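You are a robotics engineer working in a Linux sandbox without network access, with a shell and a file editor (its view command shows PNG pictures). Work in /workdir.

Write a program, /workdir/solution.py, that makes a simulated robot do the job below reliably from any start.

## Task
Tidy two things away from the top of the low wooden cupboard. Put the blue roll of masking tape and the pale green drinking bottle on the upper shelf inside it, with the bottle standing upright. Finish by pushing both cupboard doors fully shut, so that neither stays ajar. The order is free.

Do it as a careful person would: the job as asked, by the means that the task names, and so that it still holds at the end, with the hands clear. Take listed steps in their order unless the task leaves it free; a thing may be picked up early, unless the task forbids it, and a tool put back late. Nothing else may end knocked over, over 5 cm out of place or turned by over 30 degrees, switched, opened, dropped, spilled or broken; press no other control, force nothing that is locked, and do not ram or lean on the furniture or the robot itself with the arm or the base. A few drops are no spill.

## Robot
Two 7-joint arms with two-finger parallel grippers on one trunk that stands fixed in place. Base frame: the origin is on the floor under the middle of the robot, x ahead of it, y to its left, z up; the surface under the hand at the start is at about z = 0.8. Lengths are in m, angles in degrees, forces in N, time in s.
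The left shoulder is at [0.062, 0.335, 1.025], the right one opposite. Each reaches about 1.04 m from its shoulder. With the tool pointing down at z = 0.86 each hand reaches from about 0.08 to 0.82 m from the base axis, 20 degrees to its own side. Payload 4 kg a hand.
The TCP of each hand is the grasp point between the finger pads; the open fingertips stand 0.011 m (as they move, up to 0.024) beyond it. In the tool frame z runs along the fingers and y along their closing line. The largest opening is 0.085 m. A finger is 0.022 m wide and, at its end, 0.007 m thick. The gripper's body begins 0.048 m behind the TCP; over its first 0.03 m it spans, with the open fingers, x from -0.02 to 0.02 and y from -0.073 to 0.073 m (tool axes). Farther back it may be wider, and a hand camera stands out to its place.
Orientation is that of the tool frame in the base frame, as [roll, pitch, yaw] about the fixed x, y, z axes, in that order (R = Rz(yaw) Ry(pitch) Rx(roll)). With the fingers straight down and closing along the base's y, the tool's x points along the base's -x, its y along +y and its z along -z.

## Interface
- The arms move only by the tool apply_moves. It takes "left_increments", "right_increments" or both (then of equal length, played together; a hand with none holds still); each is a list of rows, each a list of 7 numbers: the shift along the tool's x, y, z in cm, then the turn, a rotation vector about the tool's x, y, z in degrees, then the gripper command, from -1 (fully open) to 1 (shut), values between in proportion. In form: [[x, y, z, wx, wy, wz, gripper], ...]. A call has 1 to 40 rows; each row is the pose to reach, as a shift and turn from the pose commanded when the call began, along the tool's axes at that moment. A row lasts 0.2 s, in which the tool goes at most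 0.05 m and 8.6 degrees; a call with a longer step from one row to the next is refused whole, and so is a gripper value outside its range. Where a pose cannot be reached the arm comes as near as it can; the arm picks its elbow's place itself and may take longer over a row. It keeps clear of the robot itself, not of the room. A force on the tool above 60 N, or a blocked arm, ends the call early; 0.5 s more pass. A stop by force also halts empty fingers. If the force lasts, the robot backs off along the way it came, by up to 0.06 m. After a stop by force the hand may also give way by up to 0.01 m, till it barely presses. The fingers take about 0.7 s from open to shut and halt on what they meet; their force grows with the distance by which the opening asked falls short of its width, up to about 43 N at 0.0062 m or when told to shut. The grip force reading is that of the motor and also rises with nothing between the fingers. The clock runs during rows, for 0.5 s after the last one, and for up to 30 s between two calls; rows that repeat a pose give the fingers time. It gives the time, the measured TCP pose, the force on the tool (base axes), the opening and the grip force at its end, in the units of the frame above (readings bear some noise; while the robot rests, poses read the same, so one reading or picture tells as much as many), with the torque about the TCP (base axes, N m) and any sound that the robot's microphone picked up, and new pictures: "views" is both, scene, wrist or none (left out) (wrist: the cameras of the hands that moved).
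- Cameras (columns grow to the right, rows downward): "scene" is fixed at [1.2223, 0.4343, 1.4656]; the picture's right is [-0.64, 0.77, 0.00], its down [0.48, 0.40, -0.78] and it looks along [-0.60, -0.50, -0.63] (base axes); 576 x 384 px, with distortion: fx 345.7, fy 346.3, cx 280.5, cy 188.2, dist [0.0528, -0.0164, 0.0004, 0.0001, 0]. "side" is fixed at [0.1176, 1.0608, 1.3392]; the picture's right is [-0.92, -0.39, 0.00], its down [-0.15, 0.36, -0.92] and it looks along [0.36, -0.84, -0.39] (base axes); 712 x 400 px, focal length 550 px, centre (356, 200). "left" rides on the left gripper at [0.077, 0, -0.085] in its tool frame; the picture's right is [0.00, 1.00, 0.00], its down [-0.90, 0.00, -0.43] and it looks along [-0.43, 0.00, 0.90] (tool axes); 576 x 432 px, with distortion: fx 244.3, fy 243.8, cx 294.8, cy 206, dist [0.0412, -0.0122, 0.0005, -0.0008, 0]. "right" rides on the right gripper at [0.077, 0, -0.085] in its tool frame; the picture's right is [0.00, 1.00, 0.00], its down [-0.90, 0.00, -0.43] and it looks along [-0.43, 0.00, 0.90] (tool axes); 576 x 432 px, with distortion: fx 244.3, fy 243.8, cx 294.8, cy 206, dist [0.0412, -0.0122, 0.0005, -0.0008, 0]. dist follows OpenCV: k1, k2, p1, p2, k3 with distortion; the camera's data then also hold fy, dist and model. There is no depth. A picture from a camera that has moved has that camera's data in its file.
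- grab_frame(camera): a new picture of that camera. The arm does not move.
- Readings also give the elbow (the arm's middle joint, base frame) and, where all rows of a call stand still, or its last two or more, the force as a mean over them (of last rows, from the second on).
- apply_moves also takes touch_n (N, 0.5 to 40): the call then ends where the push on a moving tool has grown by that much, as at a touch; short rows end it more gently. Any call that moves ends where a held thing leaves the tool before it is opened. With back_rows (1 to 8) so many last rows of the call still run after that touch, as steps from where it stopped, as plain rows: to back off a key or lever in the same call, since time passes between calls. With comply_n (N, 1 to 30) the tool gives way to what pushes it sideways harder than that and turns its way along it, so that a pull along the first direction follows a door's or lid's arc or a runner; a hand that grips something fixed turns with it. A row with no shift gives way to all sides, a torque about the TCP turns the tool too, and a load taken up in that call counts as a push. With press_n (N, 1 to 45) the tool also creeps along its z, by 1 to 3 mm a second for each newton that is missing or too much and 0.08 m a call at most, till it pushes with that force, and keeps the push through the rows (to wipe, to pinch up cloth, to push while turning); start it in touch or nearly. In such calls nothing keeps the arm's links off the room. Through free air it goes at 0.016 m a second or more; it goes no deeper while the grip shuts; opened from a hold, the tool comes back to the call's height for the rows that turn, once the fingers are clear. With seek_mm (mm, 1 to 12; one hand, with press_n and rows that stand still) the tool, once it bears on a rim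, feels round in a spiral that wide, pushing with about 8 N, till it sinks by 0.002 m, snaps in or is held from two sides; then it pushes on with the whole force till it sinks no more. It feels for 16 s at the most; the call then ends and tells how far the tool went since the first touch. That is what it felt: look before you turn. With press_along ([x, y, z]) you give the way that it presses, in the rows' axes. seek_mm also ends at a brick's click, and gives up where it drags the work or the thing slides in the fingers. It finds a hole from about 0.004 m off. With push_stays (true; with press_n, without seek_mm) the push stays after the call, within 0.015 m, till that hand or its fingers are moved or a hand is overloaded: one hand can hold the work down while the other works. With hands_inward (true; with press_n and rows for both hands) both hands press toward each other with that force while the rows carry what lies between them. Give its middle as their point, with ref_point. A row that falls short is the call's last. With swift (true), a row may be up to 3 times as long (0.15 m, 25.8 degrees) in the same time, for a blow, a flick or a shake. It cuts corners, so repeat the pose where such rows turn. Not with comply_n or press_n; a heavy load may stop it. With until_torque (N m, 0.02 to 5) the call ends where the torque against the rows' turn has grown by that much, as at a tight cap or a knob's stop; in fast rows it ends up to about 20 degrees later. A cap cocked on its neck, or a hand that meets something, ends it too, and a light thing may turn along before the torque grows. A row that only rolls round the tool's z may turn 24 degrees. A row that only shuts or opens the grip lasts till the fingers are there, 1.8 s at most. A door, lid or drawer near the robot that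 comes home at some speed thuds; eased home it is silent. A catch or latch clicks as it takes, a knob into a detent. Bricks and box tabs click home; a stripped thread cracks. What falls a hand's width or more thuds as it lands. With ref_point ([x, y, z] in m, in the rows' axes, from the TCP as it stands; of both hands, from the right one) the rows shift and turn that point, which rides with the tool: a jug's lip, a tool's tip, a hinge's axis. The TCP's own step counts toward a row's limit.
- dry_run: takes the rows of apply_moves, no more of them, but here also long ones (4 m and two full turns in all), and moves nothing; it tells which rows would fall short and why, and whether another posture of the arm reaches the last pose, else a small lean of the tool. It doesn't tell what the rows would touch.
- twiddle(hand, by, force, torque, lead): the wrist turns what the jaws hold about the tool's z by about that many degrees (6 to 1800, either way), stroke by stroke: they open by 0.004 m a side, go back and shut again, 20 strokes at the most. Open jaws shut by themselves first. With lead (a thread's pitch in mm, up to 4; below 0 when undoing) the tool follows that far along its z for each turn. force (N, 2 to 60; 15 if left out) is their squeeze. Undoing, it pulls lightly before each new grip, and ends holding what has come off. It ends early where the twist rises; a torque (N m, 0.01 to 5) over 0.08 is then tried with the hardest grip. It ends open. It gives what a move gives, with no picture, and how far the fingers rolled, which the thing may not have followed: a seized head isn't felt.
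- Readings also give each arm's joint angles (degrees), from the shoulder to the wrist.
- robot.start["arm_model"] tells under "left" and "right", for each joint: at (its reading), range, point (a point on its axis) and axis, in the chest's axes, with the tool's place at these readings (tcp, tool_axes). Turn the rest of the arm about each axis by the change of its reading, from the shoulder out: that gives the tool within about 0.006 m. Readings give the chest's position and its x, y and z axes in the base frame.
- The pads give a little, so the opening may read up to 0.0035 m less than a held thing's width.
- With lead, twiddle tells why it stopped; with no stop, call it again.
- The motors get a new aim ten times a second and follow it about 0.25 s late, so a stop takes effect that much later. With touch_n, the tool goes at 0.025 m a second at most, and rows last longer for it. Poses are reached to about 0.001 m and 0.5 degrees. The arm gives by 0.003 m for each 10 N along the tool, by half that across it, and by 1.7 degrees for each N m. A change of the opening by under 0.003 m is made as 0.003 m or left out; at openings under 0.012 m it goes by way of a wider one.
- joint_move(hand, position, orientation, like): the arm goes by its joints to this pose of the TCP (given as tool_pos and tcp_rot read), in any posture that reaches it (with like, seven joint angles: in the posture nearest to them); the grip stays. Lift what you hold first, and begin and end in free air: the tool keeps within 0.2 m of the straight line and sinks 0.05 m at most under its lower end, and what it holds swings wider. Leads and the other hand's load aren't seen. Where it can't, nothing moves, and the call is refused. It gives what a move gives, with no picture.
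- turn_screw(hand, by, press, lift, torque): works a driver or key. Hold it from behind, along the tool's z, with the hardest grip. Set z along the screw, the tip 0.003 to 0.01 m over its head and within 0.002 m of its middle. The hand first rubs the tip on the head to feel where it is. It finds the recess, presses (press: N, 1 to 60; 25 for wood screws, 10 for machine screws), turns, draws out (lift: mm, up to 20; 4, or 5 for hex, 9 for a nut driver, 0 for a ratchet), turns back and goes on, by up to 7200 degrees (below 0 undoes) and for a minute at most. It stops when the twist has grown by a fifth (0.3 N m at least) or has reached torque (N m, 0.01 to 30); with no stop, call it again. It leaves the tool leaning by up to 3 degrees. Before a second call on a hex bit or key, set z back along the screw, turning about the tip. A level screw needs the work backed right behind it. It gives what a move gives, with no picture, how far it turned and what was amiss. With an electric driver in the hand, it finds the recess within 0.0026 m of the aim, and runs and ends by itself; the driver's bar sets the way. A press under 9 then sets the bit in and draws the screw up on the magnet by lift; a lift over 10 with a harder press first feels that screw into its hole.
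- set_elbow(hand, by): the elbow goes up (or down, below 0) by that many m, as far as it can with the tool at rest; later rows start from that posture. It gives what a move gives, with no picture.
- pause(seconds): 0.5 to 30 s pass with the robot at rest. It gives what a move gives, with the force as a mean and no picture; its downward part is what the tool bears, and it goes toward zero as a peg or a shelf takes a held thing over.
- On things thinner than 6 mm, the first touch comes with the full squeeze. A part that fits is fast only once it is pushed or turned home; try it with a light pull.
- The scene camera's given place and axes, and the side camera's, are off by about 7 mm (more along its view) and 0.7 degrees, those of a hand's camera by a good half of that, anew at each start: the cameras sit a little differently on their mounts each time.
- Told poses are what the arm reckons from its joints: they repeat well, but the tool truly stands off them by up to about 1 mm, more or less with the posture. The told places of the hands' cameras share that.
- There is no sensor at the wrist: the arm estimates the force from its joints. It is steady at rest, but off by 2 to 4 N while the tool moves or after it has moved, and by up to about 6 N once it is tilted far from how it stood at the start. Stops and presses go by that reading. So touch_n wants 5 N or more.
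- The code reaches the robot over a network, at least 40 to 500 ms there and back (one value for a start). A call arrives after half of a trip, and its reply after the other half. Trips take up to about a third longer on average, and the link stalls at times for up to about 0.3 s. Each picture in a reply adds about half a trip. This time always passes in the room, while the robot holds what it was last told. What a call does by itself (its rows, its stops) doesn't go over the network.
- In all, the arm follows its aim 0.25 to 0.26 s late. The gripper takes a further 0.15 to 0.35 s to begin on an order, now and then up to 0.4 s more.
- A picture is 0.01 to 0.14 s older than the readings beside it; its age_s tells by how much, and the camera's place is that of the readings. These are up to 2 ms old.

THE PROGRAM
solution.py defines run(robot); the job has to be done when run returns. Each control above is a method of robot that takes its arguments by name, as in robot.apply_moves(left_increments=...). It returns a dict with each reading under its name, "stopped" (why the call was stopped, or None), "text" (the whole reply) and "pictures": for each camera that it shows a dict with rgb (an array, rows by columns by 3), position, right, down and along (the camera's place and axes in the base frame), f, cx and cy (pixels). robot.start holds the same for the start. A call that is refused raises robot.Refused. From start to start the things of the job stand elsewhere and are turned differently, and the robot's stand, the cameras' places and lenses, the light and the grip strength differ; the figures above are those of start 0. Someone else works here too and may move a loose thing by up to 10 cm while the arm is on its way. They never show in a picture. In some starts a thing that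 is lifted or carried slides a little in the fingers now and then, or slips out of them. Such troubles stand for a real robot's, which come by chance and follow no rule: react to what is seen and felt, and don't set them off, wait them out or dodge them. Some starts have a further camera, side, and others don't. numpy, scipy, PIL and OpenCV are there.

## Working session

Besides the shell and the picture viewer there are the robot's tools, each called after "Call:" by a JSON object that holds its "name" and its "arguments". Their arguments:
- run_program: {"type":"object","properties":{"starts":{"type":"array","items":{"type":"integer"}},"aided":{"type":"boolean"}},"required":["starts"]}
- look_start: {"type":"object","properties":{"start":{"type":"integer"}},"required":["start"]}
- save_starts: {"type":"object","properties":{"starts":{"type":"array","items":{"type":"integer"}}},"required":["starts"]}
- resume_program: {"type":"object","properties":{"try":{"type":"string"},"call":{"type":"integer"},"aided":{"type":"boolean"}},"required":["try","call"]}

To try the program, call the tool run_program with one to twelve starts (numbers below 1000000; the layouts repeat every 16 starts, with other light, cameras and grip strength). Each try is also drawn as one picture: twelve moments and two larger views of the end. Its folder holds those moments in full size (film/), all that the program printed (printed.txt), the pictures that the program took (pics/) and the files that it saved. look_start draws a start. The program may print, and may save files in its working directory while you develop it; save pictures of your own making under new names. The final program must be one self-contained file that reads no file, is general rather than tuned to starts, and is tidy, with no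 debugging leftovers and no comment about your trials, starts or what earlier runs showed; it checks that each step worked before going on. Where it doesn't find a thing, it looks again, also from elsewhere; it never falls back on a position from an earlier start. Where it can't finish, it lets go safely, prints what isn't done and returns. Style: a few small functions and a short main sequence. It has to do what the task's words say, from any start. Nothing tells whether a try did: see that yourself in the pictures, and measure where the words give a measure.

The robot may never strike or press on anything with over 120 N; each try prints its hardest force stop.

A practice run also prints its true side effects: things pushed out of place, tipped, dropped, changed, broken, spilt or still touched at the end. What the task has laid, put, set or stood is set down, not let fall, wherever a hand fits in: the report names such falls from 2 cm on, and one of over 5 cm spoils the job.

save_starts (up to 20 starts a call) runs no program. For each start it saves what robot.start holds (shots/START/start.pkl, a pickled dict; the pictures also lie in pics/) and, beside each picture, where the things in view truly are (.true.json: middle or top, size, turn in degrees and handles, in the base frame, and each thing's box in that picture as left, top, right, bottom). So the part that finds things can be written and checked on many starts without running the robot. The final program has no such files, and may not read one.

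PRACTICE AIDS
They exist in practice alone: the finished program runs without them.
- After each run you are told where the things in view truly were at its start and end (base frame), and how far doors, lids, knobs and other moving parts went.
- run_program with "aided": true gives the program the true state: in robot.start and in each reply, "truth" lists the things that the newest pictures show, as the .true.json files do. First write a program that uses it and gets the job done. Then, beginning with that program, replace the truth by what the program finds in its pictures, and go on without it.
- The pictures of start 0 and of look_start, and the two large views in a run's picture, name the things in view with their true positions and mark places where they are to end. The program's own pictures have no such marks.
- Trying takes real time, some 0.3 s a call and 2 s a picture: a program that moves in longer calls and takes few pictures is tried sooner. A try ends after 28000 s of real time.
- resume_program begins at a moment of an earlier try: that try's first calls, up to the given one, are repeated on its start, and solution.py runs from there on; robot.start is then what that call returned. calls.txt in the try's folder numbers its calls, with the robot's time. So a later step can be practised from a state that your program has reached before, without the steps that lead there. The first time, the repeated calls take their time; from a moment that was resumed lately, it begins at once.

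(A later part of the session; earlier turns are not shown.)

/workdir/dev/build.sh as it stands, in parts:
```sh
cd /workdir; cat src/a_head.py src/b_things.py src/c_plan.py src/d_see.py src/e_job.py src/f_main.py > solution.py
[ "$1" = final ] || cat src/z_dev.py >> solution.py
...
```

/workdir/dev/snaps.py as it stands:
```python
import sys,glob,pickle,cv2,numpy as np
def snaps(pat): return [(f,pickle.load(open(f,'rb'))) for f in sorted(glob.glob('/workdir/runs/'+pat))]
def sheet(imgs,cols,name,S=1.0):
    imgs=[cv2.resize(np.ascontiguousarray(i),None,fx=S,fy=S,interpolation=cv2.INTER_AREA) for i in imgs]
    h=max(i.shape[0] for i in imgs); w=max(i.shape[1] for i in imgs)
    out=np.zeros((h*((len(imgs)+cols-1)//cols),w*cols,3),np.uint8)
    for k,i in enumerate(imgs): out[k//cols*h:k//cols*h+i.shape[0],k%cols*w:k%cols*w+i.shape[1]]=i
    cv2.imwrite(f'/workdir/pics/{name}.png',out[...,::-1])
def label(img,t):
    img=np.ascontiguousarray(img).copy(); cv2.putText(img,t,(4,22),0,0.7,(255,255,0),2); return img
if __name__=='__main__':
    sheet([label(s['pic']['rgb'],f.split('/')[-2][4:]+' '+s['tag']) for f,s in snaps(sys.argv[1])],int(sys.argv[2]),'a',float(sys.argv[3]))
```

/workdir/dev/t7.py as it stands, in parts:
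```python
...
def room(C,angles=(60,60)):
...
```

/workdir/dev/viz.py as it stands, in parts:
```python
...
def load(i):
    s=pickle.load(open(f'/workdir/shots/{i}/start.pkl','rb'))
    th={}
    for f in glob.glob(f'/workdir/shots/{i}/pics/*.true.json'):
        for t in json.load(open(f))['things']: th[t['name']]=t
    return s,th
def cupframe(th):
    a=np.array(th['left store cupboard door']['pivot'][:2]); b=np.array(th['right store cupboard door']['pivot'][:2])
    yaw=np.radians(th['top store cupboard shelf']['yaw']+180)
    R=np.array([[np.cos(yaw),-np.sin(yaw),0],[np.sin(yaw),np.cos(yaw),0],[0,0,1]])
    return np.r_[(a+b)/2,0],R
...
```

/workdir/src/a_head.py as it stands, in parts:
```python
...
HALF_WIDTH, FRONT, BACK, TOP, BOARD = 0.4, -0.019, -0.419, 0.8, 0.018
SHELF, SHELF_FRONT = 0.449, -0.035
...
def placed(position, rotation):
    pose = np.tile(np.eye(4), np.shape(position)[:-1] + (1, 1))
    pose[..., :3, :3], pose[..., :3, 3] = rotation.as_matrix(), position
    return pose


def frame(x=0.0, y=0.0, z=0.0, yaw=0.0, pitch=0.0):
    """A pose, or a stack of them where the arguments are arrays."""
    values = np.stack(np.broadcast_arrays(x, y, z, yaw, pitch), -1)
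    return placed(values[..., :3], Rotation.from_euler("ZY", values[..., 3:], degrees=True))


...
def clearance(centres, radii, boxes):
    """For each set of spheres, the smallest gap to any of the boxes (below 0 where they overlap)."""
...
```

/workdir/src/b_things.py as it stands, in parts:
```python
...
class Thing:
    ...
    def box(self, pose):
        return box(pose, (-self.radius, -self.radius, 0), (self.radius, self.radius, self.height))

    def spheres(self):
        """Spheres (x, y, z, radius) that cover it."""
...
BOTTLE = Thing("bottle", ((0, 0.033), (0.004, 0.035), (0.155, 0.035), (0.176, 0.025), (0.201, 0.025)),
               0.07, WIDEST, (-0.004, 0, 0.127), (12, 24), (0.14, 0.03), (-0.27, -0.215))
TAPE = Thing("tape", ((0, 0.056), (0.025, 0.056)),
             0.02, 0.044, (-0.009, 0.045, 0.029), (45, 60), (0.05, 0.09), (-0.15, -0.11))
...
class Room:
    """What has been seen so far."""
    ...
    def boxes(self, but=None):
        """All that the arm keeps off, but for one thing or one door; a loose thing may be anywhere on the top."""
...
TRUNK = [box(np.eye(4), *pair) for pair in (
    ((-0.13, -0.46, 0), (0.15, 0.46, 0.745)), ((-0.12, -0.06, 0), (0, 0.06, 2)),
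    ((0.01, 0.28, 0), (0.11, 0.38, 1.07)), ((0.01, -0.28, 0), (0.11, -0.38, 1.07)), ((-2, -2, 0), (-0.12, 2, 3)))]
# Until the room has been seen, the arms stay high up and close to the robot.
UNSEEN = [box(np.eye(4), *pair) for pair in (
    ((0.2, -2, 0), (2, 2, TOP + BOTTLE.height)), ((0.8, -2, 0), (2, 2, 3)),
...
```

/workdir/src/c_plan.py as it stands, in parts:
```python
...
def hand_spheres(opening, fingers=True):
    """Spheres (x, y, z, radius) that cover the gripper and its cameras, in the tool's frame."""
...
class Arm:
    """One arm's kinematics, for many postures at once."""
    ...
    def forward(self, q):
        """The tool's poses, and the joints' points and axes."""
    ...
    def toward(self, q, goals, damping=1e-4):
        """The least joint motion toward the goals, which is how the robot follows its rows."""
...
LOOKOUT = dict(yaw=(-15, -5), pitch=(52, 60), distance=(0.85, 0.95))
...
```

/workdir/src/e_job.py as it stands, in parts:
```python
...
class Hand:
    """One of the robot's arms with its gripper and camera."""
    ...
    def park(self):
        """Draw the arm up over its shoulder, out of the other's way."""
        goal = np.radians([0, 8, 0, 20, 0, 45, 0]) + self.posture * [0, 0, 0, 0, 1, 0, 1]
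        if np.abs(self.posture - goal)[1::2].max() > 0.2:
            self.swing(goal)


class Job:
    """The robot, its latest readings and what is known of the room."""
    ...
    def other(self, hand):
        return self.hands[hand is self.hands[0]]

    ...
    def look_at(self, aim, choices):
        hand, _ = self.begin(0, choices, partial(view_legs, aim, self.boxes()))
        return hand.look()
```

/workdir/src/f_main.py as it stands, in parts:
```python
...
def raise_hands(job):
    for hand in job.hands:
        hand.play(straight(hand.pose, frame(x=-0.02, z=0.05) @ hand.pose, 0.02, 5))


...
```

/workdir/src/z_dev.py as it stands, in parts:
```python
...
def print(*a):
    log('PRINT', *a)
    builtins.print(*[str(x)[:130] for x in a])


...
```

```bash
cd /workdir && cut -c1-250 runs/015_start7/log.txt | head -60; grep -v " jm \| snap " runs/015_start7/log.txt | tail -n +28 | cut -c1-200
```

```text
0.0 left rows 3  p [0.4094, 0.539, 1.1209] q [  -5.   14.   35.   79.   -8.   90. -141.] F [0.2, 1.9, -1.7] op 0.0852  []
3.0 right rows 3  p [0.3697, -0.4473, 1.1824] q [  24.    2.   48.   80.   -2.   98. -156.] F [-1.3, 1.2, -0.6] op 0.0852  []
4.4 PLAN left 0.04 [ -55.    6. -132.   64. -126.  -89.  128.] {'yaw': -9.182, 'pitch': 59.94, 'distance': 0.85}
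4.4 right jm [  16.    4.   32.   59.   -2.   80. -156.]  p [0.4949, -0.4335, 1.309] q [  19.    2.   32.   63.    2.   87. -162.] F [0.4, 2.1, -1.0] op 0.0857 stopped (right hand): the arm was blocked; the commanded pose is now the measured one []
7.6 PRINT Trying to find the cupboard: stopped (right hand): the arm was blocked; the commanded pose is now the measured one
7.6 PLAN left 0.04 [ -55.    6. -131.   64.   53.   89.  -52.] {'yaw': -9.241, 'pitch': 60.0, 'distance': 0.85}
7.6 right jm [  13.    4.   21.   49.    2.   73. -162.]  p [0.5265, -0.411, 1.3817] q [  22.    2.   29.   55.    6.   84. -166.] F [-2.7, 1.6, -0.7] op 0.0857 stopped (right hand): the arm was blocked (hand on something outside); the commanded pose
10.7 PRINT Trying to find the cupboard: stopped (right hand): the arm was blocked (hand on something outside); the commanded pose is now the measured one
10.7 PLAN left 0.04 [ -55.    6. -132.   64.   54.   89.  -52.] {'yaw': -9.362, 'pitch': 60.0, 'distance': 0.85}
10.7 right jm [  14.    4.   19.   43.    6.   71. -166.]  p [0.5555, -0.3877, 1.4706] q [  25.    1.   26.   49.   11.   77. -170.] F [-6.2, 4.5, 2.4] op 0.0852 stopped (right hand): the arm was blocked; the commanded pose is now the measured one []
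14.2 PRINT Trying to find the cupboard: stopped (right hand): the arm was blocked; the commanded pose is now the measured one
14.2 PLAN left 0.04 [ -54.    6. -131.   64.   53.   89.  -52.] {'yaw': -9.233, 'pitch': 59.996, 'distance': 0.85}
14.2 right jm [  17.    3.   17.   39.   11.   66. -169.]  p [0.5843, -0.3727, 1.5825] q [  25.    3.   25.   40.   12.   67. -171.] F [-12.1, 7.2, -8.7] op 0.0831  []
16.6 right jm [   8.    6.    9.   30.   11.   56. -169.]  p [0.5869, -0.3664, 1.6995] q [  11.    6.   11.   29.   11.   56. -170.] F [-6.6, 3.8, -4.3] op 0.0843  []
18.3 right jm [   0.    8.    0.   20.   11.   45. -170.]  p [0.5586, -0.3702, 1.8115] q [   1.    8.    1.   19.   10.   46. -170.] F [-0.8, -1.5, -0.7] op 0.0852  []
20.0 left rows 2  p [0.4096, 0.5388, 1.1206] q [  -5.   14.   35.   79.   -8.   90. -141.] F [0.1, 0.7, -1.1] op 0.0  []
22.4 left jm [ -12.   11.    9.   75.    1.   88. -127.]  p [0.46, 0.4776, 1.1494] q [ -12.   12.    8.   75.    1.   89. -127.] F [1.0, 2.6, -1.8] op 0.0  []
24.8 left jm [ -18.    9.  -18.   71.   10.   87. -113.]  p [0.4991, 0.3958, 1.1974] q [ -16.    9.  -15.   71.    9.   87. -112.] F [0.8, 3.0, -1.2] op 0.0  []
26.9 left jm [-27.  10. -46.  67.  21.  87. -97.]  p [0.5197, 0.3151, 1.2423] q [-25.   9. -43.  68.  20.  86. -96.] F [1.5, 1.0, -0.8] op 0.0  []
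29.1 left jm [-37.  10. -76.  64.  33.  86. -81.]  p [0.5155, 0.2278, 1.3105] q [-36.   9. -74.  64.  32.  86. -81.] F [-0.6, 0.8, 1.9] op 0.0  []
31.5 left jm [ -45.    8. -103.   64.   43.   87.  -66.]  p [0.462, 0.1436, 1.3674] q [ -46.    8. -104.   64.   42.   87.  -66.] F [-0.9, 0.8, 2.1] op 0.0  []
33.8 left jm [ -54.    6. -131.   64.   53.   89.  -52.]  p [0.3868, 0.0639, 1.4245] q [ -49.    6. -128.   64.   55.   90.  -52.] F [2.0, 0.8, 0.8] op 0.0  []
35.9 snap 1 left {'masking ': ([0.746, -0.156, 0.812], 0), 'green dr': ([0.491, 0.025, 0.899], 0), 'left sto': ([0.778, 0.624, 0.441], 60.0), 'right st': ([0.367, 0.211, 0.441], 60.0)}
35.9 snap 2 scene {'masking ': ([0.746, -0.156, 0.812], 0), 'green dr': ([0.491, 0.025, 0.899], 0), 'left sto': ([0.778, 0.624, 0.441], 60.0), 'right st': ([0.367, 0.211, 0.441], 60.0)}
35.9 CUPBOARD 1 5 8 -0.6 score 0.88
35.9 PLAN left 0.04 [ -96.   91. -121.  117.   58.   51.   17.] {'yaw': -83.525, 'pitch': 47.0, 'distance': 0.74}
35.9 left rows 2  p [0.3869, 0.0639, 1.4245] q [ -49.    6. -128.   64.   55.   90.  -52.] F [1.6, 0.9, 0.6] op 0.0  []
40.8 left jm [ -65.   30. -131.   67.   59.   67.  -39.]  p [0.5511, 0.2343, 1.4786] q [ -66.   30. -130.   67.   56.   66.  -38.] F [1.3, 0.4, 2.0] op 0.0  []
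43.2 left jm [ -78.   52. -121.   85.   56.   56.  -21.]  p [0.609, 0.4171, 1.2879] q [ -79.   51. -119.   85.   54.   54.  -20.] F [0.6, -0.2, 1.0] op 0.0  []
45.3 left jm [ -87.   71. -120.  101.   56.   53.   -1.]  p [0.554, 0.465, 1.1492] q [ -88.   70. -119.  101.   54.   51.    0.] F [0.4, 0.0, 1.4] op 0.0  []
47.3 left jm [ -96.   91. -121.  117.   58.   51.   17.]  p [0.4771, 0.4522, 1.0587] q [ -97.   89. -118.  117.   55.   48.   20.] F [1.6, 0.2, 0.4] op 0.0  []
49.3 snap 3 left {'masking ': ([0.746, -0.156, 0.812], 0), 'green dr': ([0.491, 0.025, 0.899], 0), 'left sto': ([0.778, 0.624, 0.441], 60.0), 'right st': ([0.367, 0.211, 0.441], 60.0)}
49.3 CUPBOARD 2 5 3 0.1 score 0.84
49.3 DOOR -1 2 59.4 0.22
49.3 DOOR 1 2 59.8 0.74
49.3 CLUTTER [[-0.06, -0.2, 0.05, 0.02], [0.04, -0.18, 0.05, 0.14], [0.14, -0.17, 0.04, 0.14]]
49.3 CLUTTER [[-0.22, -0.18, 0.05, 0.05], [-0.15, -0.18, 0.02, 0.05], [0.18, -0.18, 0.05, 0.05], [0.26, -0.17, 0.02, 0.05]]
49.3 THING bottle wide score 0.84 err 5
49.3 THING tape wide score 0.82 err 8
49.3 PLAN left 0.035 [-47.  32. -34. 108. 123. -73. -50.] {'pitch': 18.205, 'side': 0.019, 'pick_yaw': -127.764, 'high_x': 0.161, 'high_y': 0.081, 'high_yaw': -54.267, 'low_x': 0.156, 'low_y': 0.076, 'low_yaw': -38.83, 'x': -0.037, 'y': -0.215, 'yaw'
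49.3 left rows 2  p [0.4773, 0.4521, 1.0589] q [ -97.   89. -118.  117.   55.   48.   20.] F [1.4, -0.2, 0.6] op 0.0852  []
63.9 left jm [-78.  59. -93.  98.  87.  13.  -1.]  p [0.7087, 0.4961, 1.1758] q [-78.  58. -92.  98.  83.  11.   1.] F [2.1, 0.5, 0.5] op 0.0852  []
67.0 left jm [-71.  30. -68. 107. 115. -20.  -9.]  p [0.6462, 0.3395, 1.1415] q [-70.  29. -65. 107. 112. -22.  -6.] F [0.5, 0.3, 1.4] op 0.0852  []
69.6 left jm [-59.  30. -50. 108. 117. -48. -28.]  p [0.5775, 0.2505, 1.0959] q [-57.  29. -47. 108. 116. -49. -27.] F [2.5, 1.7, -0.8] op 0.0852  []
72.0 left jm [-47.  32. -34. 108. 123. -73. -50.]  p [0.4732, 0.2006, 1.0768] q [-46.  31. -32. 108. 122. -74. -49.] F [0.9, 0.2, 0.6] op 0.0852  []
74.3 left rows 1  p [0.4733, 0.1995, 1.077] q [-46.  31. -32. 108. 122. -74. -49.] F [1.3, -0.1, 0.3] op 0.0852  []
75.5 snap 4 left {'masking ': ([0.746, -0.156, 0.812], 0), 'green dr': ([0.491, 0.025, 0.899], 0), 'left sto': ([0.778, 0.624, 0.441], 60.0), 'right st': ([0.367, 0.211, 0.441], 60.0)}
75.5 THING bottle shift 3 score 0.78 err 3
75.5 left rows 5  p [0.4755, 0.1693, 0.9567] q [-40.  46. -30. 114. 119. -60. -32.] F [2.1, -0.1, 0.9] op 0.0852  []
77.9 snap 5 left {'masking ': ([0.746, -0.156, 0.812], 0), 'green dr': ([0.491, 0.025, 0.899], 0), 'left sto': ([0.778, 0.624, 0.441], 60.0), 'right st': ([0.367, 0.211, 0.441], 60.0)}
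77.9 THING bottle shift 1 score 0.77 err 2
77.9 left rows 3  p [0.4835, 0.0988, 0.9422] q [-33.  49. -35. 117. 109. -50. -27.] F [1.0, 1.4, 0.5] op 0.0852  []
80.1 snap 6 left {'masking ': ([0.746, -0.156, 0.812], 0), 'green dr': ([0.491, 0.025, 0.899], 0), 'left sto': ([0.778, 0.624, 0.441], 60.0), 'right st': ([0.367, 0.211, 0.441], 60.0)}
80.1 THING bottle shift 1 score 0.73 err 2
80.1 left rows 15 15 p [0.4928, 0.0286, 0.927] q [-24.  53. -38. 116.  98. -42. -21.] F [2.4, -0.2, 0.5] op 0.0852  []
84.5 snap 7 left {'masking ': ([0.746, -0.156, 0.812], 0), 'green dr': ([0.491, 0.025, 0.899], 0), 'left sto': ([0.778, 0.624, 0.441], 60.0), 'right st': ([0.367, 0.211, 0.441], 60.0)}
84.5 THING bottle shift 1 score 0.68 err 1
84.5 left rows 2  p [0.4924, 0.0288, 0.9271] q [-25.  53. -38. 116.  98. -42. -20.] F [1.9, 0.3, -0.5] op 0.0672  []
87.3 left rows 9  p [0.4926, 0.0286, 1.0164] q [-26.  40. -40. 114. 104. -47. -38.] F [3.3, -0.9, -3.0] op 0.0672  []
89.9 left rows 18  p [0.7429, 0.4773, 1.0157] q [-42.  39. -23. 106.  48. -34. -17.] F [1.4, 2.4, -1.6] op 0.0672  []
80.1 THING bottle shift 1 score 0.73 err 2
80.1 left rows 15 15 p [0.4928, 0.0286, 0.927] q [-24.  53. -38. 116.  98. -42. -21.] F [2.4, -0.2, 0.5] op 0.0852  []
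84.5 THING bottle shift 1 score 0.68 err 1
84.5 left rows 2  p [0.4924, 0.0288, 0.9271] q [-25.  53. -38. 116.  98. -42. -20.] F [1.9, 0.3, -0.5] op 0.0672  []
87.3 left rows 9  p [0.4926, 0.0286, 1.0164] q [-26.  40. -40. 114. 104. -47. -38.] F [3.3, -0.9, -3.0] op 0.0672  []
89.9 left rows 18  p [0.7429, 0.4773, 1.0157] q [-42.  39. -23. 106.  48. -34. -17.] F [1.4, 2.4, -1.6] op 0.0672  []
94.5 left rows 14  p [0.7449, 0.4681, 0.6174] q [-24.  91. -11.  93.  13. -73.  12.] F [1.2, 1.8, -2.2] op 0.0672  []
98.1 left rows 12  p [0.8156, 0.1274, 0.615] q [ -3.  93. -16.  73.  31. -52.   7.] F [2.1, 0.3, -2.4] op 0.0672  []
101.5 left rows 33 7 p [0.8158, 0.1284, 0.5888] q [ -2.  96. -16.  70.  32. -52.   6.] F [2.2, -0.1, -0.2] op 0.0672 stopped in row 18 (left hand): the force on the tool changed by as much as was aske
106.0 FEEL True 7 left to go 37.8
106.0 left rows 2  p [0.8158, 0.1284, 0.5888] q [ -2.  96. -16.  70.  32. -52.   6.] F [2.0, 1.0, 2.4] op 0.0852  []
107.8 left rows 6  p [0.7414, 0.1691, 0.5944] q [ -8.  94. -14.  86.  33. -65.  12.] F [1.4, -0.2, 1.4] op 0.0852  []
110.0 THING bottle shift 8 score 0.62 err 1
110.0 left rows 10  p [0.7453, 0.4678, 0.617] q [-24.  91. -12.  92.  14. -72.  13.] F [1.0, 0.1, 1.4] op 0.0852  []
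113.3 left rows 14  p [0.745, 0.4755, 1.0173] q [-42.  39. -24. 106.  46. -34. -15.] F [1.6, 0.8, 1.6] op 0.0852  []
117.1 PLAN left 0.033 [ 26.  40.  -7.  62. -16.  46.  34.] {'pitch': 53.35, 'side': -0.577, 'pick_yaw': -101.376, 'high_x': -0.056, 'high_y': 0.136, 'high_yaw': -131.803, 'low_x': 0.091, 'low_y': 0.07
117.1 left rows 2  p [0.745, 0.4752, 1.0165] q [-42.  39. -24. 106.  46. -34. -14.] F [1.6, 0.6, 1.5] op 0.044  []
136.6 left rows 1  p [0.6659, -0.1028, 1.0381] q [ 26.  40.  -6.  62. -16.  46.  34.] F [1.6, -0.7, 0.9] op 0.044  []
137.8 THING tape shift 6 score 0.95 err 2
137.8 left rows 5  p [0.6775, -0.1311, 0.9205] q [ 26.  49.  -9.  66. -17.  32.  38.] F [1.6, 0.4, -0.7] op 0.044  []
140.2 THING tape shift 1 score 0.92 err 1
140.2 left rows 2  p [0.6897, -0.1517, 0.8727] q [ 28.  55.  -9.  63. -16.  30.  38.] F [-0.3, 0.2, -0.1] op 0.044  []
142.2 THING tape shift 1 score 0.92 err 0
142.2 left rows 11 15 p [0.7048, -0.1738, 0.8291] q [ 30.  62.  -8.  57. -16.  29.  36.] F [0.5, 1.3, 0.8] op 0.044  []
145.8 THING tape shift 0 score 0.86 err 0
145.8 left rows 2  p [0.7046, -0.1737, 0.8296] q [ 30.  62.  -8.  57. -16.  29.  36.] F [0.2, 1.1, 1.1] op 0.0204  []
148.1 left rows 9  p [0.7039, -0.1733, 0.9194] q [ 31.  56.  -6.  52. -14.  39.  32.] F [1.4, 0.8, -1.0] op 0.0204  []
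150.8 left rows 20  p [0.512, 0.3679, 0.9142] q [-50.  43. -38.  92. -13.  62. 112.] F [0.1, 0.3, -0.9] op 0.0201  []
155.6 left rows 15  p [0.6677, 0.3918, 0.518] q [-41.  91. -34.  79. -22.   6. 106.] F [1.6, 1.1, -0.6] op 0.0201  []
159.6 left rows 6  p [0.755, 0.2402, 0.5166] q [-16.  93. -25.  53. -24.  27. 100.] F [2.0, 1.5, -0.5] op 0.0201  []
161.6 left rows 32 7 p [0.7563, 0.2401, 0.4815] q [-16.  98. -26.  48. -24.  28. 101.] F [1.2, -0.2, -0.5] op 0.0201 stopped in row 23 (left hand): the force on the tool changed by as much as was aske
166.9 FEEL True 7 left to go 28.5
166.9 left rows 2  p [0.7563, 0.2401, 0.4815] q [-16.  98. -26.  48. -24.  28. 101.] F [0.9, -0.4, -0.2] op 0.0444  []
168.8 left rows 4  p [0.7388, 0.2659, 0.5318] q [-21.  91. -26.  59. -23.  26. 102.] F [0.6, -1.2, 0.0] op 0.0444  []
170.4 THING tape shift 2 score 0.88 err 1
170.4 left rows 5  p [0.6691, 0.3914, 0.5173] q [-42.  92. -35.  79. -22.   6. 107.] F [1.2, 0.1, -1.1] op 0.0444  []
172.8 left rows 15  p [0.5117, 0.3667, 0.9189] q [-49.  42. -36.  92. -13.  63. 112.] F [2.3, -0.6, -1.6] op 0.0444  []
176.6 PLAN left 0.016 [-101.   46.  -38.  122.  -17.   66.  145.] {'radius': 0.375, 'height': 0.782, 'pitch': 28.327, 'first_yaw': -114.649, 'last_yaw': -82.365}
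176.6 PLAN right 0.031 [  72.   38.  -26.   98.   73.   60. -119.] {'radius': 0.22, 'height': 0.782, 'pitch': 47.181, 'first_yaw': -25.745, 'last_yaw': -70.399}
193.7 right rows 2  p [0.5588, -0.3698, 1.8114] q [   1.    8.    1.   19.   10.   46. -170.] F [-1.2, -1.2, 1.4] op 0.0  []
204.8 DOOR -1 1 59.3 0.73
204.8 right rows 9  p [0.2965, 0.2186, 0.7958] q [  74.   52.  -17.   99.   86.   51. -135.] F [-1.1, 2.4, -1.2] op 0.0  []
208.0 right rows 2  p [0.317, 0.2214, 0.7959] q [  72.   51.  -16.  101.   92.   47. -136.] F [0.6, 1.0, -0.4] op 0.0  []
209.3 right rows 39  p [0.5313, 0.2028, 0.7965] q [  60.   70.  -14.   49.   61.   72. -112.] F [-0.8, 0.4, -1.2] op 0.0  ['heard: click']
217.9 right rows 29 12 p [0.5475, 0.1885, 0.7957] q [  58.   71.  -15.   48.   61.   73. -112.] F [-0.3, 0.1, -1.9] op 0.0 stopped in row 21 (right hand): the force on the tool changed by as much as w
222.9 FEEL True 12 left to go 34.6
222.9 right rows 4  p [0.486, 0.253, 0.796] q [  68.   79.  -15.   27.   57.   86. -108.] F [0.9, -0.3, -2.3] op 0.0  []
224.5 PLAN right -0.545 [ 62.  94. 147.   2. -69.   3. -78.] {'radius': 0.372, 'height': 0.764, 'pitch': 10.0, 'first_yaw': 17.253, 'last_yaw': -138.978}
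224.5 PLAN left 0.021 [-65.  73. -17.  32. -39.  91. 107.] {'radius': 0.375, 'height': 0.782, 'pitch': 32.952, 'first_yaw': -89.356, 'last_yaw': -119.277}
224.5 PLAN right -0.523 [ 62.  95. 150.   2. -63.   1. -87.] {'radius': 0.367, 'height': 0.747, 'pitch': 10.0, 'first_yaw': 18.445, 'last_yaw': -119.857}
224.5 PLAN left 0.02 [-65.  73. -41.  27.  -8.  91.  96.] {'radius': 0.375, 'height': 0.782, 'pitch': 43.095, 'first_yaw': -91.932, 'last_yaw': -113.048}
252.0 left rows 2  p [0.5568, 0.2781, 1.8125] q [ -0.   8.  -2.  20. -11.  44. 111.] F [2.4, 0.2, 2.0] op 0.0  []
269.2 DOOR 1 1 60.4 0.67
269.2 left rows 9  p [0.614, 0.7442, 0.7921] q [-62.  81. -17.  35. -39.  82. 114.] F [1.3, 0.0, 0.6] op 0.0  []
272.5 left rows 1  p [0.6118, 0.7366, 0.7918] q [-64.  78. -17.  44. -40.  75. 116.] F [1.6, 0.2, 1.1] op 0.0  []
273.6 left rows 39  p [0.6719, 0.3712, 0.7924] q [-41.  70. -26.  69. -37.  61. 124.] F [3.1, 2.1, 1.0] op 0.0  ['heard: click']
282.2 left rows 37 12 p [0.7004, 0.3433, 0.793] q [-36.  72. -26.  64. -36.  62. 120.] F [-0.7, 2.4, 1.3] op 0.0 stopped in row 25 (left hand): the force on the tool changed by as much as was asked; t
288.1 FEEL True 12 left to go 33.7
288.1 left rows 4  p [0.6345, 0.4051, 0.7917] q [-45.  70. -26.  70. -33.  65. 126.] F [0.5, 0.3, -0.6] op 0.0  []
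299.3 PRINT Done.
299.3 CPU 62
```

View /workdir/runs/015_start7/film.png

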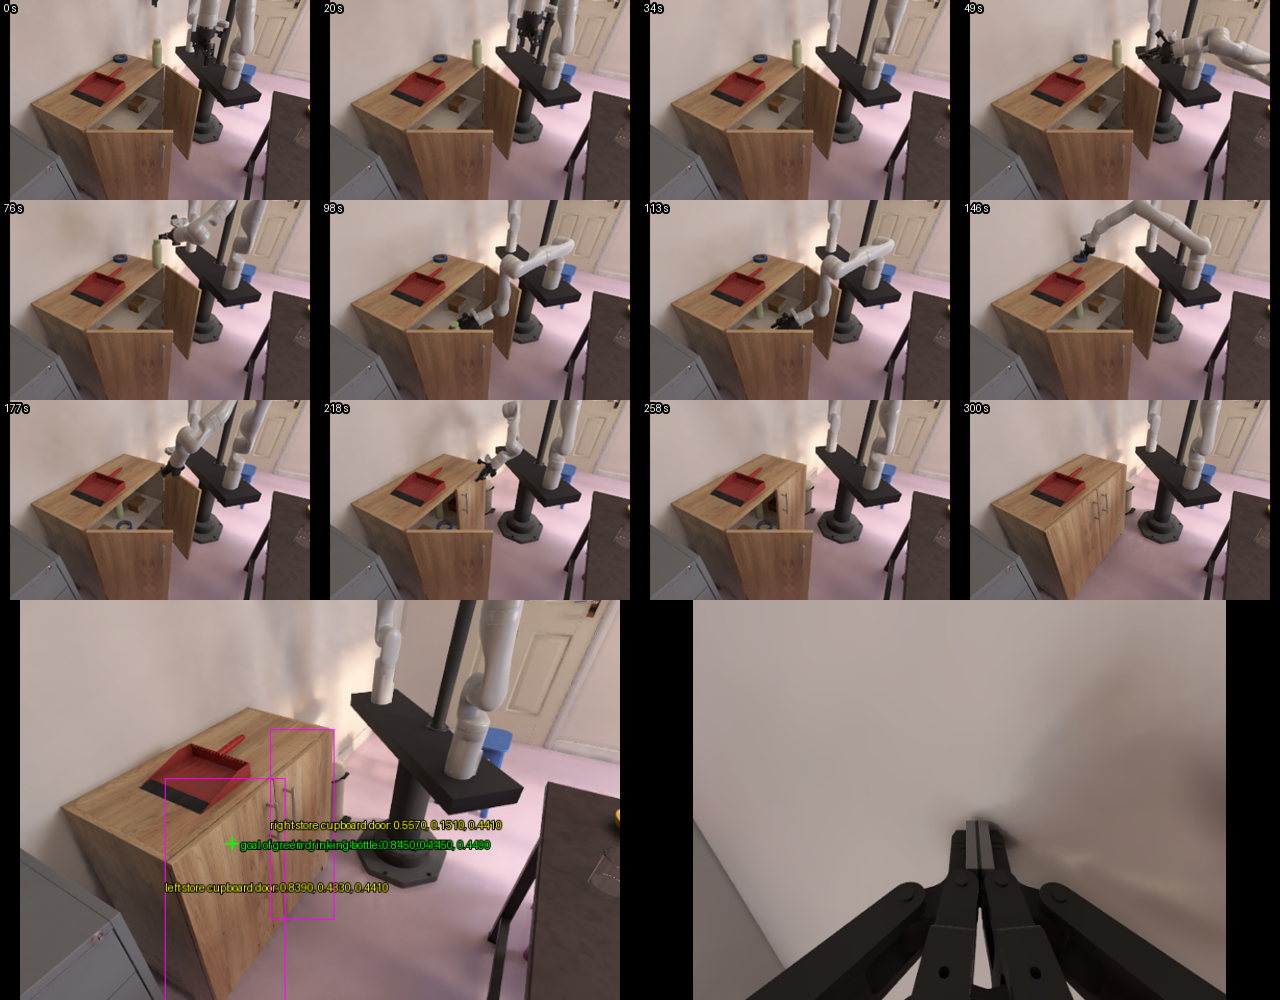

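```bash
cd /workdir && python3 - <<'E'
p='src/b_things.py'; s=open(p).read()
i=s.index('UNSEEN = ')
s=s[:i]+'''UNSEEN = [box(np.eye(4), (0.2, -2, 0), (2, 2, TOP + BOTTLE.height))] + [
    box(frame(yaw=yaw), (0.64, -2, 0), (2, 2, 3)) for yaw in (-90, -45, 0, 90)]
'''
open(p,'w').write(s)
p='src/e_job.py'; s=open(p).read()
s=s.replace("[0, 8, 0, 20, 0, 45, 0]","[0, 8, 0, 12, 0, 10, 0]"); open(p,'w').write(s)
E
cat > dev/sim.py <<'E'
# kinematic stand-in for the robot: checks swings against the true room
import sys,time; sys.path.insert(0,'dev')
exec(''.join(open(f'src/{f}.py').read() for f in ('a_head','b_things','c_plan','d_see','e_job','f_main')))
import viz
np.set_printoptions(precision=3, suppress=True, linewidth=200)
camera_error=lambda p,T:(np.zeros(3),1)
def true_room(i):
    st,th=viz.load(i); O,R=viz.cupframe(th); C=np.eye(4); C[:3,:3]=R; C[:3,3]=O
    cl=[box(C,(s*.122,-.215,0),(s*.27,-.11,SHELF+.08)) for s in (-1,1)]+[box(C,(0.15,-.35,.8),(.38,-.1,.865))]
    return st,Room(C,{-1:60.,1:60.},cl,{BOTTLE:frame(*th['green drinking bottle']['centre'][:2],TOP),TAPE:frame(*th['masking tape']['centre'][:2],TOP)})
class Fake:
    class Refused(Exception): pass
    def __init__(s,i):
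        s.start,s.room=true_room(i); s.now=dict(s.start); s.arms={h:Arm(s.start,h) for h in ('left','right')}; s.gaps=[]; s.n=0
    def q(s,h): return np.radians(s.now[h+'_joint angles'])
    def set(s,h,q):
        T=s.arms[h].forward(q[None])[0][0]; s.now=dict(s.now); s.now['stopped']=None
        s.now[h+'_joint angles']=np.degrees(q); s.now[h+'_tool_pos']=T[:3,3]; s.now[h+'_tcp_rot']=Rotation.from_matrix(T[:3,:3]).as_euler('xyz',degrees=True)
        return s.now
    def joint_move(s,hand,position,orientation,like):
        Q=np.linspace(s.q(hand),np.radians(like),8)[1:]; s.n+=1
        H=next(h for h in s.job.hands if h.name==hand)
        sp=s.arms[hand].spheres(Q,hand_spheres(H.asked))
        s.gaps.append((clearance(*sp,s.room.boxes()).min(),clearance(*sp,s.job.other(H).boxes()+TRUNK).min()))
        return s.set(hand,Q[-1])
    def apply_moves(s,**k):
        h='left' if 'left_increments' in k else 'right'; q=s.q(h)[None]; arm=s.arms[h]; T=arm.forward(q)[0][0]
        for r in k[h+'_increments']:
            G=(T@placed(np.array(r[:3])/100,Rotation.from_rotvec(r[3:6],degrees=True)))[None]
            for _ in range(3): q=np.clip(q+arm.toward(q,G,1e-3),*arm.limits)
        return s.set(h,q[0])
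Hand.look=lambda s:None
if __name__=='__main__':
  for i in range(int(sys.argv[1]),int(sys.argv[2])):
    f=Fake(i); f.job=job=Job(f); raise_hands(job); tr=[]
    for k in range(6):
        try: job.look_at(frame(0.78,0,TOP),LOOKOUT); break
        except Trouble as e: tr.append(str(e)[:25])
    print(i,job.hands[0].name,f.n,np.min(f.gaps,0) if f.gaps else None,tr,flush=True)
E
export OMP_NUM_THREADS=1; (python3 dev/sim.py 0 38 > /tmp/s1 2>&1 & python3 dev/sim.py 38 76 > /tmp/s2 2>&1; wait); paste /tmp/s1 /tmp/s2; python3 dev/snaps.py '015_*/snap_00[13]*' 2 1
```

```text
0 left 11 [0.049 0.051] []	38 left 11 [0.087 0.03 ] []
1 left 11 [0.108 0.059] ['there is no clear way for', 'there is no clear way for', 'there is no clear way for', 'there is no clear way for', 'there is no clear way for']	39 left 0 None ['there is no clear way for', 'there is no clear way for', 'there is no clear way for', 'there is no clear way for', 'there is no clear way for', 'there is no clear way for']
2 left 11 [ 0.171 -0.031] ['there is no clear way for']	40 left 0 None ['there is no clear way for', 'there is no clear way for', 'there is no clear way for', 'there is no clear way for', 'there is no clear way for', 'there is no clear way for']
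3 left 11 [0.091 0.065] []	41 left 14 [0.021 0.062] []
4 left 11 [0.064 0.077] ['there is no clear way for', 'there is no clear way for', 'there is no clear way for', 'there is no clear way for', 'there is no clear way for']	42 left 11 [0.062 0.075] ['there is no clear way for']
5 left 0 None ['there is no clear way for', 'there is no clear way for', 'there is no clear way for', 'there is no clear way for', 'there is no clear way for', 'there is no clear way for']	43 left 0 None ['there is no clear way for', 'there is no clear way for', 'there is no clear way for', 'there is no clear way for', 'there is no clear way for', 'there is no clear way for']
6 left 12 [0.152 0.055] ['there is no clear way for']	44 left 12 [0.143 0.061] []
7 left 0 None ['there is no clear way for', 'there is no clear way for', 'there is no clear way for', 'there is no clear way for', 'there is no clear way for', 'there is no clear way for']	45 left 10 [0.094 0.06 ] []
8 left 14 [0.172 0.07 ] []	46 left 10 [0.113 0.061] ['there is no clear way for', 'there is no clear way for', 'there is no clear way for', 'there is no clear way for', 'there is no clear way for']
9 left 14 [0.094 0.064] []	47 left 12 [0.032 0.055] []
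10 left 11 [0.063 0.074] ['there is no clear way for']	48 left 11 [0.12  0.067] []
11 left 0 None ['there is no clear way for', 'there is no clear way for', 'there is no clear way for', 'there is no clear way for', 'there is no clear way for', 'there is no clear way for']	49 left 0 None ['there is no clear way for', 'there is no clear way for', 'there is no clear way for', 'there is no clear way for', 'there is no clear way for', 'there is no clear way for']
12 left 12 [0.144 0.07 ] []	50 left 10 [0.087 0.008] []
13 left 11 [0.1   0.063] []	51 left 12 [0.093 0.067] []
14 left 11 [0.158 0.021] ['there is no clear way for']	52 left 0 None ['there is no clear way for', 'there is no clear way for', 'there is no clear way for', 'there is no clear way for', 'there is no clear way for', 'there is no clear way for']
15 left 11 [ 0.154 -0.008] ['there is no clear way for']	53 left 11 [0.122 0.055] []
16 left 10 [0.095 0.053] []	54 left 11 [0.12  0.057] []
17 left 0 None ['there is no clear way for', 'there is no clear way for', 'there is no clear way for', 'there is no clear way for', 'there is no clear way for', 'there is no clear way for']	55 left 11 [0.143 0.056] []
18 left 12 [0.183 0.04 ] []	56 left 0 None ['there is no clear way for', 'there is no clear way for', 'there is no clear way for', 'there is no clear way for', 'there is no clear way for', 'there is no clear way for']
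19 left 12 [0.093 0.051] []	57 left 13 [0.095 0.063] []
20 left 0 None ['there is no clear way for', 'there is no clear way for', 'there is no clear way for', 'there is no clear way for', 'there is no clear way for', 'there is no clear way for']	58 left 12 [0.062 0.076] ['there is no clear way for']
21 left 11 [ 0.1   -0.023] ['there is no clear way for']	59 left 13 [0.142 0.066] []
22 left 10 [ 0.1   -0.019] []	60 left 0 None ['there is no clear way for', 'there is no clear way for', 'there is no clear way for', 'there is no clear way for', 'there is no clear way for', 'there is no clear way for']
23 left 11 [0.062 0.076] ['there is no clear way for', 'there is no clear way for', 'there is no clear way for', 'there is no clear way for', 'there is no clear way for']	61 left 11 [ 0.119 -0.041] ['there is no clear way for']
24 left 11 [0.103 0.069] ['there is no clear way for', 'there is no clear way for', 'there is no clear way for', 'there is no clear way for', 'there is no clear way for']	62 left 0 None ['there is no clear way for', 'there is no clear way for', 'there is no clear way for', 'there is no clear way for', 'there is no clear way for', 'there is no clear way for']
25 left 11 [0.02  0.076] ['there is no clear way for']	63 left 11 [0.062 0.049] []
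26 left 0 None ['there is no clear way for', 'there is no clear way for', 'there is no clear way for', 'there is no clear way for', 'there is no clear way for', 'there is no clear way for']	64 left 11 [0.098 0.066] []
27 left 12 [0.068 0.076] ['there is no clear way for']	65 left 0 None ['there is no clear way for', 'there is no clear way for', 'there is no clear way for', 'there is no clear way for', 'there is no clear way for', 'there is no clear way for']
28 left 0 None ['there is no clear way for', 'there is no clear way for', 'there is no clear way for', 'there is no clear way for', 'there is no clear way for', 'there is no clear way for']	66 left 11 [0.103 0.066] []
29 left 12 [0.051 0.06 ] []	67 left 12 [0.094 0.067] []
30 left 11 [ 0.115 -0.035] ['there is no clear way for']	68 left 12 [0.059 0.073] ['there is no clear way for']
31 left 11 [0.092 0.048] []	69 left 11 [ 0.156 -0.012] []
32 left 10 [0.126 0.057] ['there is no clear way for', 'there is no clear way for', 'there is no clear way for', 'there is no clear way for', 'there is no clear way for']	70 left 10 [0.16 0.06] ['there is no clear way for', 'there is no clear way for', 'there is no clear way for', 'there is no clear way for', 'there is no clear way for']
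33 left 0 None ['there is no clear way for', 'there is no clear way for', 'there is no clear way for', 'there is no clear way for', 'there is no clear way for', 'there is no clear way for']	71 left 13 [0.083 0.066] []
34 left 0 None ['there is no clear way for', 'there is no clear way for', 'there is no clear way for', 'there is no clear way for', 'there is no clear way for', 'there is no clear way for']	72 left 0 None ['there is no clear way for', 'there is no clear way for', 'there is no clear way for', 'there is no clear way for', 'there is no clear way for', 'there is no clear way for']
35 left 11 [0.02  0.077] ['there is no clear way for']	73 left 11 [0.093 0.069] []
36 left 0 None ['there is no clear way for', 'there is no clear way for', 'there is no clear way for', 'there is no clear way for', 'there is no clear way for', 'there is no clear way for']	74 left 12 [0.062 0.064] ['there is no clear way for']
37 left 10 [0.148 0.06 ] ['there is no clear way for', 'there is no clear way for', 'there is no clear way for', 'there is no clear way for', 'there is no clear way for']	75 left 0 None ['there is no clear way for', 'there is no clear way for', 'there is no clear way for', 'there is no clear way for', 'there is no clear way for', 'there is no clear way for']
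```

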